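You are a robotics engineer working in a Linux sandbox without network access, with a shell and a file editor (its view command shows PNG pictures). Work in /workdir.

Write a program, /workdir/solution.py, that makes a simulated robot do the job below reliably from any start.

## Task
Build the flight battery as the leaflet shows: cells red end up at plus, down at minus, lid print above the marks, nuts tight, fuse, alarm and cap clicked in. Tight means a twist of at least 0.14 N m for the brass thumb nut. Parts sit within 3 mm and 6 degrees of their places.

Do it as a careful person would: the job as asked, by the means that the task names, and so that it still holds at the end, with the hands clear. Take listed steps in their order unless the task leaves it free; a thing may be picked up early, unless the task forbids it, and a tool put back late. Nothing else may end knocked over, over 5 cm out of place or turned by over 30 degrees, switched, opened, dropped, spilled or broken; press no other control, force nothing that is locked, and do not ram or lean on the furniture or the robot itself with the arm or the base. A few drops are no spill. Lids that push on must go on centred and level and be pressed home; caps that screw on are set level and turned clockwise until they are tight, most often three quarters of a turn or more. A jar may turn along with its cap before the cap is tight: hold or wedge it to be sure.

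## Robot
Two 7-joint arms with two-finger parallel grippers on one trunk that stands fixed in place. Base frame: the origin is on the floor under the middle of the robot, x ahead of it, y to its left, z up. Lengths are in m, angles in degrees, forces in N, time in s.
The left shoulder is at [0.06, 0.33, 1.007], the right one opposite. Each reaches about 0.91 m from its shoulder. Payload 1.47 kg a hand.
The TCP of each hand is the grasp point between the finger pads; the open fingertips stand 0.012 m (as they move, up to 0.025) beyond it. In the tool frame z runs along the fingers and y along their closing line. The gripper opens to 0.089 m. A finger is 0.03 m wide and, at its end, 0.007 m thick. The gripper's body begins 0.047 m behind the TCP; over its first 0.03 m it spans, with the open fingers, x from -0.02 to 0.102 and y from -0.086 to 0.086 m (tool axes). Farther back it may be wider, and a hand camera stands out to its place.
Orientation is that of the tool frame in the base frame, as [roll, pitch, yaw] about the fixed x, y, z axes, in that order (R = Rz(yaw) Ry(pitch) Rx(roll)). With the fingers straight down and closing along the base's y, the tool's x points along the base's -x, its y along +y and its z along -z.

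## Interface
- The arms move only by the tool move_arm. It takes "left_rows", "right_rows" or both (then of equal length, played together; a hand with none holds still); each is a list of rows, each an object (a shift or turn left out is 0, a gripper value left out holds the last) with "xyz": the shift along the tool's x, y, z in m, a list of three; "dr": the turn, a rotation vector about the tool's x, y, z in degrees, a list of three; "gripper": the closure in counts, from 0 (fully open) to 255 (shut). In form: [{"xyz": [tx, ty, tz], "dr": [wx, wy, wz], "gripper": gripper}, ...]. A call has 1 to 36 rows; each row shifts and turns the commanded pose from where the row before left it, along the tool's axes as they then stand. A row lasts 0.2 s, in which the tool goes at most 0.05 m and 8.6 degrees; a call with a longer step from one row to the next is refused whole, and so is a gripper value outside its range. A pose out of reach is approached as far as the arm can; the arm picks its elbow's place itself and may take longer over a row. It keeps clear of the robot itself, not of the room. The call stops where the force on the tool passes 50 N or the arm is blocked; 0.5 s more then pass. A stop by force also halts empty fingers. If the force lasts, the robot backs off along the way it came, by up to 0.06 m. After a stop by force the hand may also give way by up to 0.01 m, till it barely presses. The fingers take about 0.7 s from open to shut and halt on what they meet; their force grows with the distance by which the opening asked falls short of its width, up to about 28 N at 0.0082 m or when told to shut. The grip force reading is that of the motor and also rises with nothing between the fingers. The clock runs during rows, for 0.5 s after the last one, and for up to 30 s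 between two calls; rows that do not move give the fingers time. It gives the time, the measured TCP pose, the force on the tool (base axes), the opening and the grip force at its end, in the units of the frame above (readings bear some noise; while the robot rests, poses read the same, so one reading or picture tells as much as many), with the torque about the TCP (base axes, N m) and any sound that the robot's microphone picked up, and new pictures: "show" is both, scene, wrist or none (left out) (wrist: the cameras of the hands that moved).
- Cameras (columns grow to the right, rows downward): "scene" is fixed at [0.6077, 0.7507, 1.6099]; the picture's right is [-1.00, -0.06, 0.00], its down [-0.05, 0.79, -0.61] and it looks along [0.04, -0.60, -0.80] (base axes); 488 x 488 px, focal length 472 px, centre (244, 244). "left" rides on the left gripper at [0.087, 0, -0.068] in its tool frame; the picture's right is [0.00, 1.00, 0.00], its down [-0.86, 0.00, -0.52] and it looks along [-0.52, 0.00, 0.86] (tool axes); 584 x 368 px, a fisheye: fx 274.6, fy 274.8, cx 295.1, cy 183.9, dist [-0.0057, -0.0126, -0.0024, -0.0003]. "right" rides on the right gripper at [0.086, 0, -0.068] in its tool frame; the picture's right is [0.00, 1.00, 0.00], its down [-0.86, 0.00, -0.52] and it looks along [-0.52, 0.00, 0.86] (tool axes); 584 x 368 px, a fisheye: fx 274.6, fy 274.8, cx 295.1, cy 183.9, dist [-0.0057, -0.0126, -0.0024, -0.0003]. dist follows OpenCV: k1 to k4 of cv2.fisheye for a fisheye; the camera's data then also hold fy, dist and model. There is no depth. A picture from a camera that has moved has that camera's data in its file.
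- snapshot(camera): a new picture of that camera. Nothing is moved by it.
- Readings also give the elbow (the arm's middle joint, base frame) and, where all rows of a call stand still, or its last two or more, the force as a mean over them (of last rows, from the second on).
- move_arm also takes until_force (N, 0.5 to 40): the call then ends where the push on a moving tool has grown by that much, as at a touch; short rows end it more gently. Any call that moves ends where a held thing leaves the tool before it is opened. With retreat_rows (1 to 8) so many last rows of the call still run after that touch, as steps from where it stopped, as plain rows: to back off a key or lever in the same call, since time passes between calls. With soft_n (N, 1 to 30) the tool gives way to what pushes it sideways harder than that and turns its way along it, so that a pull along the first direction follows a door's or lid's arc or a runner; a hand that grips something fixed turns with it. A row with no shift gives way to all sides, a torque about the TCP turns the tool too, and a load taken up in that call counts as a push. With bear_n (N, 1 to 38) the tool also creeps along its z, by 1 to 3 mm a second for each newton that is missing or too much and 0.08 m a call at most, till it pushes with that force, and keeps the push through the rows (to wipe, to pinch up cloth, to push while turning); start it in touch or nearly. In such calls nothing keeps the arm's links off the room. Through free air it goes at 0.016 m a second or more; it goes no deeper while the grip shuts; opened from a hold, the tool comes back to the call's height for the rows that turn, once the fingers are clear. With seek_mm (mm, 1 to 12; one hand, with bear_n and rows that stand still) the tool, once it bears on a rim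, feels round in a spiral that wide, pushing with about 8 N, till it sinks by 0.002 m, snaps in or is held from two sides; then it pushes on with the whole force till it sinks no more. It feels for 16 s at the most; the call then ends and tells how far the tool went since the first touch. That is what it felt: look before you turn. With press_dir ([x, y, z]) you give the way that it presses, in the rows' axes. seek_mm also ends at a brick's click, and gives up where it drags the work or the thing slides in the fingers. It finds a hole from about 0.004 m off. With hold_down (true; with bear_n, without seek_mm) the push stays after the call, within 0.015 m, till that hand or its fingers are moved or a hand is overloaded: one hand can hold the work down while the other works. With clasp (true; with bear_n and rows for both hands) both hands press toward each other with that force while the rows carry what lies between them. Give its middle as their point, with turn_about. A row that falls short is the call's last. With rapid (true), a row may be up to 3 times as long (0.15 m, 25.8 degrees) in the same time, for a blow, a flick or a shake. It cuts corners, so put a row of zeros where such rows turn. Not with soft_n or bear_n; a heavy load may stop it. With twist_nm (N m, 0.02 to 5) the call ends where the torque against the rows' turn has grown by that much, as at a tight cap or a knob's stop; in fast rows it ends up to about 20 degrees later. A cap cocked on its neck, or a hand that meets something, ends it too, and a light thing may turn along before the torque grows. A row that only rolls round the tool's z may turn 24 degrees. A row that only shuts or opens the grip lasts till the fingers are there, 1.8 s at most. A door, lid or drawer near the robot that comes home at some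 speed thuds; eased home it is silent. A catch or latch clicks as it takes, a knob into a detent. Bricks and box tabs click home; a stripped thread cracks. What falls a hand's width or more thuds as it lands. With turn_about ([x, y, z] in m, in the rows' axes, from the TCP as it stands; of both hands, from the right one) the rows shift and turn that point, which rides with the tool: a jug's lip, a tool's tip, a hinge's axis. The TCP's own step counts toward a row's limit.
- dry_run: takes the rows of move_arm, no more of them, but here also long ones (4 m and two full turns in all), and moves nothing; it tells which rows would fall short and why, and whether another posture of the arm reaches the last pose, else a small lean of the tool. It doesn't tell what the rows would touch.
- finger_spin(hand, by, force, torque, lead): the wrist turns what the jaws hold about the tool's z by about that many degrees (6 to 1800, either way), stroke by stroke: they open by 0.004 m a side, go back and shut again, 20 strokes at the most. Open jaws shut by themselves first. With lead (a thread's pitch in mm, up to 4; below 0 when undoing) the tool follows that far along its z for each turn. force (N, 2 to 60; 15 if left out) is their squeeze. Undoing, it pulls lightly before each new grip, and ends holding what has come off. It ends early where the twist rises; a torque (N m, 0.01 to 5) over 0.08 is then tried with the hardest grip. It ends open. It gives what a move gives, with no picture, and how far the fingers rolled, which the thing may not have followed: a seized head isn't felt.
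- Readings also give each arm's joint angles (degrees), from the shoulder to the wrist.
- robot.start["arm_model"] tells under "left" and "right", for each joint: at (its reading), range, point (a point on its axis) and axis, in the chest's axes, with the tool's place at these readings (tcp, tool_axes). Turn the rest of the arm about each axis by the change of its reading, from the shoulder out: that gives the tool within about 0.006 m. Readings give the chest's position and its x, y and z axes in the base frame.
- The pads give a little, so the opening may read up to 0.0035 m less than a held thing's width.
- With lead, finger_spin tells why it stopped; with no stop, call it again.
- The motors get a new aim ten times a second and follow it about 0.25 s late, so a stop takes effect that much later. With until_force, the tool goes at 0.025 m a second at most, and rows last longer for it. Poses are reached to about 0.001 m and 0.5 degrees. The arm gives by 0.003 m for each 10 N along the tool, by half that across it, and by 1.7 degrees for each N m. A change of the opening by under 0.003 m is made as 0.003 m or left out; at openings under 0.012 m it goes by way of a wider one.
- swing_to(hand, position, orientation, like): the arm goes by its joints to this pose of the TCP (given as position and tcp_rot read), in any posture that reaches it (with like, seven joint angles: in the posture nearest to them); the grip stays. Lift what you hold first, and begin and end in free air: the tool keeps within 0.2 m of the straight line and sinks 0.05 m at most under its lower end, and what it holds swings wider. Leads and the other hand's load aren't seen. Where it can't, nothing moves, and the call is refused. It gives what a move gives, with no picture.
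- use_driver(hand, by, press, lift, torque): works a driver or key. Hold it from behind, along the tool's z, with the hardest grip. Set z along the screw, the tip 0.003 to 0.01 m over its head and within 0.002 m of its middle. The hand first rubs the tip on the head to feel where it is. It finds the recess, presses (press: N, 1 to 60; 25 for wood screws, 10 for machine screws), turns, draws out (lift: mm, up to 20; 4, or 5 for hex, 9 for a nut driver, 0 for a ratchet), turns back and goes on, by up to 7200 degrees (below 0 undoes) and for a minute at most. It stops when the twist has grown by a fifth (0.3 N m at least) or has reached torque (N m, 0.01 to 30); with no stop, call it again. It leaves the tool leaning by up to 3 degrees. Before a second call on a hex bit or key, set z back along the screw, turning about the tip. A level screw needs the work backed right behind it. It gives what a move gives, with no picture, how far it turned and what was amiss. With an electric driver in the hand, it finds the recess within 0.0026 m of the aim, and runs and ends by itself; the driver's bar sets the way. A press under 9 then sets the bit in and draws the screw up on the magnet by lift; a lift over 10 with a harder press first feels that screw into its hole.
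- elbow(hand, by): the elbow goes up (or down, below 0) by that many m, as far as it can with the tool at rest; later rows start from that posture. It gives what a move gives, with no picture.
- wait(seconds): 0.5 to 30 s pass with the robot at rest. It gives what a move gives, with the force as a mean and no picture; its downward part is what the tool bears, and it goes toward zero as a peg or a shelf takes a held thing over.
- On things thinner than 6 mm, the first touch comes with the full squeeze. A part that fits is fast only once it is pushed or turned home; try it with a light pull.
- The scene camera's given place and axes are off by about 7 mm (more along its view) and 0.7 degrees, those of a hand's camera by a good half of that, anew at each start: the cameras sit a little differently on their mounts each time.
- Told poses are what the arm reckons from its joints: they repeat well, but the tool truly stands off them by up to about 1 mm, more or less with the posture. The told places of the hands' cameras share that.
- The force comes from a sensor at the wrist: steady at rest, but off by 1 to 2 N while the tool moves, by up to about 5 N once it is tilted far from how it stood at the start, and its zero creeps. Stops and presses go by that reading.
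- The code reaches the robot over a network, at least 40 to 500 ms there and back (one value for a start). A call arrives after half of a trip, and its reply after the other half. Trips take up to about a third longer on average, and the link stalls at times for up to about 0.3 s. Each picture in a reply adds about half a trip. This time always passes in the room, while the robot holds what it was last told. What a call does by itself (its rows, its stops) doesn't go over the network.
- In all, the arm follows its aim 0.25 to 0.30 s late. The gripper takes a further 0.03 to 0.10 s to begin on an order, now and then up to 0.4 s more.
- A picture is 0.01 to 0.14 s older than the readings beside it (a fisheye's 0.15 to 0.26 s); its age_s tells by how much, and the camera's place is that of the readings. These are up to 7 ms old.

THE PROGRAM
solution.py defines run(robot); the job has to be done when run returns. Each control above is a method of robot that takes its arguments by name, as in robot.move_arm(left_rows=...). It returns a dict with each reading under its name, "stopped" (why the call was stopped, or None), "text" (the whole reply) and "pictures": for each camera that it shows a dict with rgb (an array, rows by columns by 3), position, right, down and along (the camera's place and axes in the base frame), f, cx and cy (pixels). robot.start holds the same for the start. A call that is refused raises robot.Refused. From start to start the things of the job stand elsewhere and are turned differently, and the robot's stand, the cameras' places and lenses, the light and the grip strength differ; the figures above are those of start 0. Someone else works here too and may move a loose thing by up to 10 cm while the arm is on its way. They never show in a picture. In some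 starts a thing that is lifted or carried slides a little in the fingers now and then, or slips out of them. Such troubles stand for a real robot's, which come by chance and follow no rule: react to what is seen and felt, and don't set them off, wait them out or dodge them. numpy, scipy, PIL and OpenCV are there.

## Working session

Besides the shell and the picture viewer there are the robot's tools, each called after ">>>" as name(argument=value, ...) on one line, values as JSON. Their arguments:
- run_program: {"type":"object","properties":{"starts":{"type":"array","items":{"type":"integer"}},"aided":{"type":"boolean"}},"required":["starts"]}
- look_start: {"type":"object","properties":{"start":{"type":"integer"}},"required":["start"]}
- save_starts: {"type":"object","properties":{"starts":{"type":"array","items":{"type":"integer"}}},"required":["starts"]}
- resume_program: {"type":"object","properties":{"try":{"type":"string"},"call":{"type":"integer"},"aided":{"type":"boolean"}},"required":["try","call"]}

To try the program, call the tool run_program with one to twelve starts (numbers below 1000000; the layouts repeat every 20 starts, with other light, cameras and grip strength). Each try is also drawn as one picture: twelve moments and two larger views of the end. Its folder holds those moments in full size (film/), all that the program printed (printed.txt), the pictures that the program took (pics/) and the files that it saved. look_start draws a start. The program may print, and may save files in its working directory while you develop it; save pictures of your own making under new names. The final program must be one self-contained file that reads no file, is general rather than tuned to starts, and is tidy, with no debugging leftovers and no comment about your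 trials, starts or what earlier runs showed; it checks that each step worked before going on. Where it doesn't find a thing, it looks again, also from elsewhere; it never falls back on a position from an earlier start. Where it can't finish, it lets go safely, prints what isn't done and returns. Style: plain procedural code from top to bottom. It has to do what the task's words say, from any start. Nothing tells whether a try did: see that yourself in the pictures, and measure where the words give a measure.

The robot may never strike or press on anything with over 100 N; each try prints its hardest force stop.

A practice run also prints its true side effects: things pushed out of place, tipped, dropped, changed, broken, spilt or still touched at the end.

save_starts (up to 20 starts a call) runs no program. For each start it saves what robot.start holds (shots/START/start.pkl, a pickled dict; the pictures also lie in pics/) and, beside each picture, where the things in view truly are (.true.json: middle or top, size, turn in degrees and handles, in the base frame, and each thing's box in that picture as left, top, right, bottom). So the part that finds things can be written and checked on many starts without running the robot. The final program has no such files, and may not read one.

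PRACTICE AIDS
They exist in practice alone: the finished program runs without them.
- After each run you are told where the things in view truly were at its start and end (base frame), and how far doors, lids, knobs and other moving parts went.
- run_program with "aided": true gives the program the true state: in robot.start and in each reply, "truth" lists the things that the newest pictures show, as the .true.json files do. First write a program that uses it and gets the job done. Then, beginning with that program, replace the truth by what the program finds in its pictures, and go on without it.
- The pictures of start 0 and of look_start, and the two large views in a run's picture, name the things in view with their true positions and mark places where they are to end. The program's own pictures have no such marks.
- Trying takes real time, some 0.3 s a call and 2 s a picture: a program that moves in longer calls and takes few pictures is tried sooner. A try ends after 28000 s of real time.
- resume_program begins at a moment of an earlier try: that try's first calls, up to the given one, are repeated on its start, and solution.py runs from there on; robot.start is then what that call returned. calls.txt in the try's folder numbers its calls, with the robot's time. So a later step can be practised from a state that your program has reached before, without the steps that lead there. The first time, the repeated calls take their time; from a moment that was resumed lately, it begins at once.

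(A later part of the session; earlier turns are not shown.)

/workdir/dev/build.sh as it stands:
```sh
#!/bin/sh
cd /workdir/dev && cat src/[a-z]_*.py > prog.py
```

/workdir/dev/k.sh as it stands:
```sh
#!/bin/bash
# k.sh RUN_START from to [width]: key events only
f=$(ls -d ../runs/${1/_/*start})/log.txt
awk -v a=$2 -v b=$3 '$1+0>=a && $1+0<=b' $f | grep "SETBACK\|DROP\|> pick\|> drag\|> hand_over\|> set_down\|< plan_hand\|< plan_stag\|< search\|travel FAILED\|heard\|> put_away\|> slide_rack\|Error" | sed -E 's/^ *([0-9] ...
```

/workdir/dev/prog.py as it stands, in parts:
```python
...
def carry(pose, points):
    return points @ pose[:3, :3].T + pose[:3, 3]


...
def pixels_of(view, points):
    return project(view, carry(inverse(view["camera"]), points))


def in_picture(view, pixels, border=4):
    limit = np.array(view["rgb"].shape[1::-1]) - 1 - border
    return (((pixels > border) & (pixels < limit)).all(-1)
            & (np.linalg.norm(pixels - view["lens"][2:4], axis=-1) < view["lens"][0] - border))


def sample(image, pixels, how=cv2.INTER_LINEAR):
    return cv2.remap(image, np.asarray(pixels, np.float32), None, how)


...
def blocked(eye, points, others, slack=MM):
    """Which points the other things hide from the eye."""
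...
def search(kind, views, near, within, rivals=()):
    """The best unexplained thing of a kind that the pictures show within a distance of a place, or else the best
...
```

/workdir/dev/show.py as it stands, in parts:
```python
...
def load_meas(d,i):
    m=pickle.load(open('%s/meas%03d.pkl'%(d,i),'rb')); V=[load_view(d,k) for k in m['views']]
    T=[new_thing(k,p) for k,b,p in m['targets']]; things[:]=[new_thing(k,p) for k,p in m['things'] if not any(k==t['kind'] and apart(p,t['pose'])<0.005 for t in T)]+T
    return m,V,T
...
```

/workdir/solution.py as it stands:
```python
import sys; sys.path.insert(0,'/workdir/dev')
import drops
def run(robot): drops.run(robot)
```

```bash
cd /workdir/dev; ./k.sh 042_1019 435 720 170 | head -40; echo; ./k.sh 042_1019 1240 1720 200 | head -40
```

```text
441 DROP grid[651 0 898] up[-0. -0. 1.] yaw-89.6
443 SETBACK watch the grid slipped out of the fingers
475 < search grid[705 -1. 753. ] up[-0.01 -1. 0.02] yaw105 3s
489 < handover plan
489 > hand_over(grid[704 -2 754. ] up[-0. 1. -0.] yaw-76 plan(left c0 Z place lean 14) plan(right c0 Y place lean 6 open 44/44) P[ 550. -239 913] z[-0. -0.87 0 ] x[-1. 0.
489 > pick(grid[704 -2 754. ] up[-0. 1. -0.] yaw-76 plan(left c0 Z place lean 14))
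497 SETBACK grasp the grid is not where it was
528 < search grid[709 0 757. ] up[0.02 0.31 0.95] yaw-75 4s
540 < handover plan
540 > hand_over(grid[705 -1 754. ] up[-0. -1. 0.] yaw103 plan(left c0 Z place lean 15) plan(right c0 Y place lean 6 open 44/44) P[550. 258 911] z[ 0. -0.71 0.71] x[1. 0. 
540 > pick(grid[705 -1 754. ] up[-0. -1. 0.] yaw103 plan(left c0 Z place lean 15))
547 SETBACK grasp the grid is not where it was
592 < handover plan
592 > hand_over(grid[704 -2 754. ] up[ 0. -1. -0.] yaw103 plan(left c0 Z place lean 14) plan(right c0 Y place lean 5 open 44/44) P[550. 258 911] z[ 0. -0.71 0.71] x[1. 0.
592 > pick(grid[704 -2 754. ] up[ 0. -1. -0.] yaw103 plan(left c0 Z place lean 14))
598 SETBACK grasp the grid is not where it was
642 < handover plan
642 > hand_over(grid[704 -2 754. ] up[ 0. -1. -0.] yaw103 plan(left c0 Z place lean 14) plan(right c0 Y place lean 6 open 44/44) P[ 550. -241 911] z[-0. -0.71 0.71] x[-1.
642 > pick(grid[704 -2 754. ] up[ 0. -1. -0.] yaw103 plan(left c0 Z place lean 14))
648 SETBACK grasp the grid is not where it was
692 < handover plan
692 > hand_over(grid[704 -2 754. ] up[ 0. -1. -0.] yaw103 plan(right c1 Z place lean 30) plan(left c0 Y place lean 5 open 44/44) P[ 554 -257 911] z[-0.35 0.61 0.71] x[-0.
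692 > pick(grid[704 -2 754. ] up[ 0. -1. -0.] yaw103 plan(right c1 Z place lean 30))

1247 DROP nut[606 83 893. ] up[ 0. -0. 1.] yaw90.3
1249 SETBACK watch the nut slipped out of the fingers
1282 < search nut[601 72 857] up[0.99 0.06 0 ] yaw29 10s
1292 < stage = [plan(left c7 Y place lean 12),True] 10s
1292 > pick(nut[601 72 857] up[1. 0.06 0.06] yaw13 plan(left c7 Y place lean 12))
1306 > set_down(left P[729 91 741] z[ 0.04 -0 0.98] x[-0.17 0.96 0.21] 0.0360)
1334 > pick(nut[729 92 747] up[ 0. -0. 1.] yaw0 plan(left c1 Y place lean 0))
1430 SETBACK tighten_nuts a nut does not come tight
1527 > pick(fuse[ 659 -404 752. ] up[ 0. -1. -0.] yaw-148 plan(right c8 X place lean 89))
1573 . move_arm right [582. -45 873] heard: snap
1594 > pick(alarm[ 648 -190 746] up[ 0. -1. 0.] yaw-72 plan(right c8 X place lean 84))
1611 DROP alarm[580 -81 933] up[-0. -0. 1.] yaw-93.3
1613 SETBACK offer the alarm slipped out of the fingers
1644 < search alarm[560 -28 747] up[-0.04 1. 0.02] yaw-147 3s
1660 < stage = [plan(right c19 Z place lean 54),True] 9s
1660 > pick(alarm[559 -29 746] up[-0. -1. -0.] yaw32 plan(right c19 Z place lean 54))
1660 SETBACK grasp there is no clear way to the alarm
1706 < stage = [plan(right c18 Z place lean 48),True] 9s
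1706 > pick(alarm[558 -29 746] up[-0. -1. -0.] yaw32 plan(right c18 Z place lean 48))
1706 SETBACK grasp there is no clear way to the alarm
```

```bash
cd /workdir/dev; cat > t67.py <<'E'
import re,glob,sys
exec(open('show.py').read().split("def overlay")[0])
def side(t,V):
    spots=np.moveaxis(np.mgrid[-8:8.1:2,-4:4.1:8,16:20.1:2],0,-1).reshape(-1,3)*MM
    tot=np.zeros(2); n=np.zeros(2)
    for v in V:
        for k,x in enumerate((SOCKETS['fuse'],SOCKETS['cap'])):
            pts=carry(t['pose'],spots+x*MM*X); px=pixels_of(v,pts)
            ok=in_picture(v,px)&~blocked(v['camera'][:3,3],pts,v['hands'])
            rgb=sample(v['rgb'],px[None])[0].astype(float)+10
            tot[k]+=((np.log(rgb[:,1]/rgb[:,2]))*ok).sum(); n[k]+=ok.sum()
    return tot/(n+1e-9),n
for d in sorted(glob.glob('/workdir/runs/04[02]*')+glob.glob('/workdir/runs/039*')):
    out=[]
    for l in open(d+'/log.txt'):
        m=re.search(r'measure#(\d+) (measure_held lid .*; base|sits lid)',l)
        if m:
            M,V,T=load_meas(d,int(m[1])); t=T[0]
            V=[{**v,'camera':c} for v,c in zip(V,M['refined'])]
            a,n=side(t,V)
            out.append('%s %.2f/%d %.2f/%d |'%(m[2][0],a[0],n[0],a[1],n[1]))
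    print(d[-9:],*out[:1],*out[-1:])
E
python3 t67.py
```

```text
_start800
_start802 m 0.14/108 1.00/108 | s 0.18/108 1.15/108 |
_start803
_start807 m 0.11/108 0.81/108 | s 0.15/108 0.98/108 |
_start808 m 0.16/108 0.73/47 | s 0.14/108 1.08/108 |
_start809 m 0.12/108 0.99/108 | s 0.16/108 1.07/108 |
_start811 m 0.19/108 0.85/108 | s 0.22/108 1.08/108 |
_start812 m 0.13/54 0.83/108 | s 0.16/108 1.03/108 |
_start815 m 0.12/108 0.74/108 | s 0.17/108 1.01/108 |
_start818 m 0.13/108 1.00/97 | s 0.16/108 1.10/108 |
_start900 m 0.15/108 0.90/108 | s 0.19/108 1.07/108 |
_start901 m 0.07/101 0.77/108 | s 0.10/108 0.98/108 |
_start902 m 0.10/108 0.94/108 | s 0.14/108 1.12/108 |
_start903 m 0.15/108 1.12/108 | s 0.17/108 1.19/108 |
_start904 m 0.11/108 0.73/58 | s 0.14/108 1.10/108 |
_start905 m 0.16/108 0.66/54 | s 0.19/108 1.10/108 |
_start906 m 0.12/108 1.17/98 | s 0.17/108 1.12/105 |
_start908 m 0.07/60 0.64/108 | s 0.12/108 0.85/108 |
_start911 m 0.14/108 0.77/108 | s 0.15/108 0.99/108 |
_start918 m 0.07/108 0.93/108 | s 0.13/108 1.11/108 |
start1000 m 0.10/108 0.94/108 | s 0.14/108 1.11/108 |
start1001 m 0.13/101 0.84/108 | s 0.17/106 1.04/108 |
start1004 m 0.14/108 0.90/68 | s 0.17/108 1.01/108 |
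start1005 m 0.15/108 0.79/108 | s 0.17/108 0.97/108 |
start1008
start1010 m 0.79/104 0.11/108 | s 1.00/108 0.14/108 |
start1012
start1013 m 0.12/108 0.81/108 | s 0.14/108 1.00/108 |
start1017 m 0.13/97 0.76/108 | s 0.15/106 0.93/108 |
start1019 m 0.09/105 0.71/108 | s 0.13/108 0.96/108 |
```

```bash
cd /workdir/dev; f=../runs/042_start1019/log.txt; c() { awk -v a=$1 -v b=$2 '$1>=a && $1<=b' $f | sed -E 's/^ *([0-9]+) +[0-9]+ +/\1 /; s/ +/ /g'; }; c 489 497 | grep "measure#\|views" ; c 540 547 | grep "measure#"; c 692 715 | grep "measure#"; c 1100 1530 | grep "finger_spin\|< spin\|SETBACK\|run_down" | cut -c1-260; c 715 1240 | grep "< sits" | cut -c1-90
```

```text
489 views [(101, 'r')]
497 views [(102, 'l')]
497 measure#62 grasp grid 202/548 d[ 0.11 1.06 -1.1 ] r[ 0.2 -0.2 0.3]
547 measure#79 grasp grid 210/548 d[-0.27 1.17 -0.93] r[ 0.1 -0.6 -0.1]
698 measure#130 grasp grid 240/254 d[-1.33 0.56 -1.51] r[0.2 0.4 0.2]
698 measure#131 grasp grid 1741/2257 d[-1.11 0.35 -1.34] r[ 0. -0. 0.2]
709 measure#132 measure_held grid 106/111 d[-0.15 0.09 -0.31] r[ 0.3 -0.2 0. ]
713 measure#133 grasp grid 416/521 d[ 1.54 -0.18 -0.86] r[-0.4 -0.1 0.4]
713 measure#134 grasp grid 418/521 d[ 1.1 -0.18 -0.65] r[-0.5 -0.2 0.4]
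1208 . finger_spin right [611.3 -88.4 877.9] F [1.6, 0.9, -1.0] T [-0.14, 0.25, 0.0] w29.6 fingers rolled: 1080.0 | strokes: 7
1209 . finger_spin right [611.6 -88.2 877.5] F [1.6, 1.1, -0.7] T [-0.16, 0.26, 0.0] w29.6 fingers rolled: 360.0 | strokes: 3
1211 < spin = False 
1249 SETBACK watch the nut slipped out of the fingers
1380 . finger_spin left [608.3 89.8 878.2] F [-0.2, -0.4, -1.1] T [0.03, -0.04, 0.0] w30.8 fingers rolled: 1000.0 | strokes: 7
1381 . finger_spin left [608.2 90.2 877.7] F [-0.3, -0.3, -1.0] T [0.02, -0.06, 0.0] w30.4 fingers rolled: 220.0 | strokes: 3
1383 < spin = False 
1401 . finger_spin right [610.5 -89.2 872.8] F [2.0, 0.9, -0.8] T [-0.13, 0.3, 0.01] w30.4 it turns too hard, or the strokes slip, at about 0.18 N m fingers rolled: 799.0 | strokes: 7 | stopped: 
1402 . finger_spin right [608.3 -91.4 872.7] F [1.9, 0.9, -0.8] T [-0.12, 0.29, 0.01] w29.6 the twist at the wrist rose to the torque asked for fingers rolled: 212.0 | strokes: 4 | stopped: 
1404 < spin = True 
1414 . finger_spin left [608.4 88.8 879.3] F [0.2, -0.7, -1.1] T [0.09, 0.01, 0.0] w30.4 the twist at the wrist rose to the torque asked for fingers rolled: 103.0 | strokes: 4 | stopped: 
1416 < spin = True 
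1427 . finger_spin right [604.5 -91.9 877.4] F [2.3, 1.1, -0.9] T [-0.15, 0.35, 0.01] w30.8 fingers rolled: 468.0 | strokes: 8
1428 . finger_spin right [601.1 -92.8 875.6] F [2.4, 0.9, -0.9] T [-0.12, 0.38, 0.02] w29.6 fingers rolled: 295.0 | strokes: 9
1430 < spin = False 
1430 SETBACK tighten_nuts a nut does not come tight
1470 . finger_spin right [600.6 -94.3 876.6] F [2.4, 1.2, -1.1] T [-0.17, 0.38, 0.01] w30.8 the twist at the wrist rose to the torque asked for fingers rolled: 11.0 | strokes: 2 | stopped: 
1472 < spin = True 
1483 . finger_spin left [611.1 85.4 878.1] F [0.0, -1.0, -1.2] T [0.12, -0.01, -0.01] w30.4 it turns too hard, or the strokes slip, at about 0.19 N m fingers rolled: 113.0 | strokes: 4 | stopped: 
1484 . finger_spin left [611.7 85. 877.9] F [-0.1, -0.9, -1.2] T [0.11, -0.03, -0.01] w29.6 the twist at the wrist rose to the torque asked for fingers rolled: 82.0 | strokes: 2 | stopped: 
1486 < spin = True 
1497 . finger_spin right [600.3 -94.4 875.5] F [2.5, 1.3, -1.0] T [-0.18, 0.4, 0.01] w30.8 the twist at the wrist rose to the torque asked for fingers rolled: 11.0 | strokes: 2 | stopped: 
1499 < spin = True 
745 < sits(grid[610.8 1.6 822.7] up[ 0. -0.01 1. ] yaw90.1 m0.76 f0.37 seat(grid [ 0. 0. 7
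791 < sits(link[610. -48.7 823.4] up[ 0. -0. 1.] yaw-90.1 m0.73 f0.91 seat(link [-50. 0. 5
838 < sits(link[611.3 1.2 823.2] up[0. 0.01 1. ] yaw89.7 m0.82 f0.87 seat(link [0. 0. 5.])
886 < sits(link[611.5 51.7 824.5] up[0.01 0. 1. ] yaw90.4 m0.80 f0.86 seat(link [50. 0. 5.
953 < sits(panel[627.3 1.7 793.4] up[0.01 0. 1. ] yaw90.3 m0.75 f0.63 seat(panel [ 0. -16.
996 < sits(panel[595. 1.8 791.6] up[-0. 0.01 1. ] yaw89.9 m0.78 f0.88 seat(panel [ 0. 16. 
1130 < sits(lid[610.9 -0.3 845.3] up[-0. -0. 1.] yaw90.2 m0.86 f0.92 seat(lid [ 0. 0. 96.]
1197 < sits(nut[610.5 -89.5 859.8] up[0.01 0. 1. ] yaw75.8 m0.60 f0.86 seat(nut [-89. 0. 1
1203 < sits(nut[610.8 -89.3 859.5] up[-0.01 -0. 1. ] yaw90.4 m0.60 f0.86 seat(nut [-89. 0.
1218 < sits(nut[611.5 -89.9 856.1] up[0. 0. 1.] yaw90.2 m0.60 f0.86 seat(nut [-89. 0. 12.]
```

```bash
cd /workdir/runs; cat 03[2-9]*/log.txt 04*/log.txt | grep "\. finger_spin" | sed -E 's/.* w[0-9.]+ //; s/fingers rolled.*//' | sort | uniq -c; grep -c "does not come tight" 03[2-9]*/log.txt 04*/log.txt | grep -v ":0"; grep -l "turns too hard" 03[2-9]*/log.txt 04*/log.txt; for d in 040* 042*; do echo -n "$d "; grep "\. finger_spin" $d/log.txt | sed -E 's/.*(left|right) \[ *([-0-9.]+) +([-0-9.]+) +([-0-9.]+) *\].* w[0-9.]+ (...).*rolled: ([0-9]+).*strokes: ([0-9]+).*/\5\6\/\7@\4/; s/ fi//' | tr '\n' ' '; echo; done
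```

```text
    315  
      2 it turns too hard, or the strokes slip, at about 0.15 N m 
      5 it turns too hard, or the strokes slip, at about 0.16 N m 
     18 it turns too hard, or the strokes slip, at about 0.17 N m 
     12 it turns too hard, or the strokes slip, at about 0.18 N m 
      7 it turns too hard, or the strokes slip, at about 0.19 N m 
    221 the twist at the wrist rose to the torque asked for 
042_start1019/log.txt:1
032_start402/log.txt
032_start403/log.txt
032_start404/log.txt
032_start405/log.txt
032_start407/log.txt
032_start408/log.txt
032_start412/log.txt
034_start409/log.txt
034_start410/log.txt
034_start413/log.txt
034_start414/log.txt
034_start416/log.txt
034_start417/log.txt
035_start500/log.txt
035_start503/log.txt
035_start504/log.txt
035_start509/log.txt
035_start516/log.txt
037_start600/log.txt
037_start604/log.txt
037_start605/log.txt
037_start606/log.txt
037_start607/log.txt
037_start612/log.txt
037_start618/log.txt
038_start709/log.txt
038_start711/log.txt
038_start714/log.txt
039_start807/log.txt
039_start811/log.txt
039_start812/log.txt
039_start815/log.txt
039_start818/log.txt
040_start901/log.txt
040_start902/log.txt
040_start906/log.txt
040_start908/log.txt
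040_start918/log.txt
042_start1001/log.txt
042_start1004/log.txt
042_start1005/log.txt
042_start1017/log.txt
042_start1019/log.txt
040_start900 1080/7@878. 360/4@877. 1080/7@878.9 360/3@878.6 the789/7@876.6 the626/8@876.6 the1/2@876.6 
040_start901 1080/7@877.3 360/3@876.1 1010/7@880.4 360/3@879.1 the805/7@874.5 it 620/9@877.2 the46/2@876.6 the20/2@877.1 
040_start902 1000/7@878.5 360/3@877.2 1080/7@878.1 360/3@877.9 the874/8@875. it 609/8@875.4 the17/2@875.4 the2/2@877.7 
040_start903 1080/7@879.3 360/3@878.7 1000/7@879.6 320/3@879. the832/7@877.5 724/9@876.2 the1/2@876.1 the21/2@876.7 
040_start904 1080/7@879.8 360/4@878.9 940/6@877.6 248/3@876.6 the795/6@876.1 849/8@872.9 the17/2@872.6 the16/2@877.3 
040_start905 1080/7@878.7 232/3@878.2 1080/7@879.1 360/3@878.3 the941/7@876.8 the656/8@876.2 the1/2@877. 
040_start906 1080/7@877.6 360/3@876.4 1080/7@878.9 272/3@878.5 the821/7@875.9 it 653/9@876.7 the37/2@876.8 the53/4@877.4 
040_start908 1080/7@880.1 360/4@879.7 1080/7@877.7 239/3@876.8 the823/7@874.6 it 700/8@875.1 the231/5@873. the1/2@877.3 
040_start911 1080/7@878.4 360/3@877.9 1010/7@878.3 360/3@877.4 the793/7@876.7 830/8@876.1 the211/5@875.7 the29/2@877.1 
040_start918 1080/7@878.4 360/3@877. 1080/7@877.5 360/3@877. the828/7@875.4 it 613/8@877. the17/2@876.8 the213/4@876.2 
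042_start1000 1080/7@877.9 360/4@877.1 1080/7@878. 360/3@876.7 the789/6@875.6 the669/8@876.6 the1/2@875.8 
042_start1001 1080/7@877.4 360/3@876.5 1000/7@880.2 360/3@879.8 the822/7@876.1 it 643/9@876.4 the64/2@876.1 the17/2@876.7 
042_start1004 1080/7@878.5 336/4@878.3 1080/7@877.4 360/3@876.9 the796/6@875.2 it 620/6@877.2 the27/2@877.4 the30/2@876.9 
042_start1005 1080/7@878.6 360/4@877.3 1080/7@878.7 360/3@878.5 the820/7@874. it 601/6@876.2 the37/2@876.1 the21/2@876.7 
042_start1008 
042_start1010 1080/7@877.9 360/3@876.5 1080/7@879.5 360/3@879. the816/7@875.2 760/8@876.9 the1/2@876.9 the17/2@877. 
042_start1012 
042_start1013 950/6@879.2 360/3@878. 1020/7@878.5 240/3@878.3 the958/8@875.6 744/9@878.1 the92/4@877.8 the1/2@877.1 
042_start1017 1000/7@878.5 360/3@878.1 1080/7@878.3 360/3@877.7 the878/9@876.7 it 644/7@876.1 the1/2@876.1 the21/2@876.8 
042_start1019 1080/7@877.9 360/3@877.5 1000/7@878.2 220/3@877.7 it 799/7@872.8 the212/4@872.7 the103/4@879.3 468/8@877.4 295/9@875.6 the11/2@876.6 it 113/4@878.1 the82/2@877.9 the11/2@875.5 
```

```bash
cd /workdir/dev; python3 show.py 042_1019 2 0 m62 2>&1 | tail -2; cp a.png b.png; grep -n "measure#.*sits nut\|views" ../runs/042_start1019/log.txt | awk '$2>=1395 && $2<=1430 || $1 ~ /:14[0-3]/' | cut -c1-170 | head
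```

```text
1471:1409 2701   views [(302, 'l')]
1473:1409 2701    measure#243 sits nut 88/129 d[-0.44  0.4  -0.63] r[-0.3 -0.3 -0. ]; lid 142/163 d[-2.33 -0.8   0.85] r[ 0. -0. -1.]
1487:1422 2748   views [(303, 'r')]
1489:1422 2748    measure#244 sits nut 99/128 d[-1.41 -0.09 -1.17] r[ 0.2 -0.5 -0. ]; lid 305/326 d[ 0.04 -0.86 -0.66] r[ 0.   0.  -0.8]
1506:1436 2898  views [(304, 'l')]
1507:1439 2902  views [(305, 'l')]
```

View /workdir/dev/b.png

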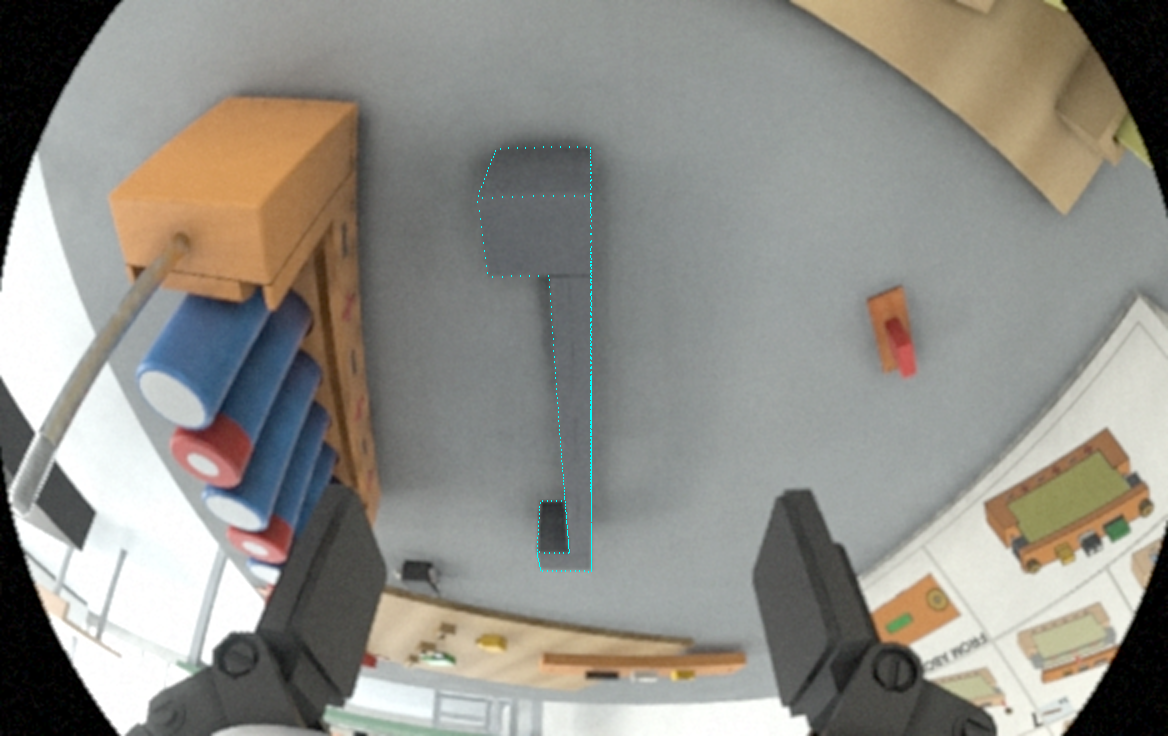

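```bash
cd /workdir; ls; cd dev; ./build.sh; wc prog.py; diff prog.py final_041.py && echo same; cp final_041.py ../solution.py
```

```text
dev
pics
runs
shots
solution.py
start0
  2590  17219 133255 prog.py
same
```

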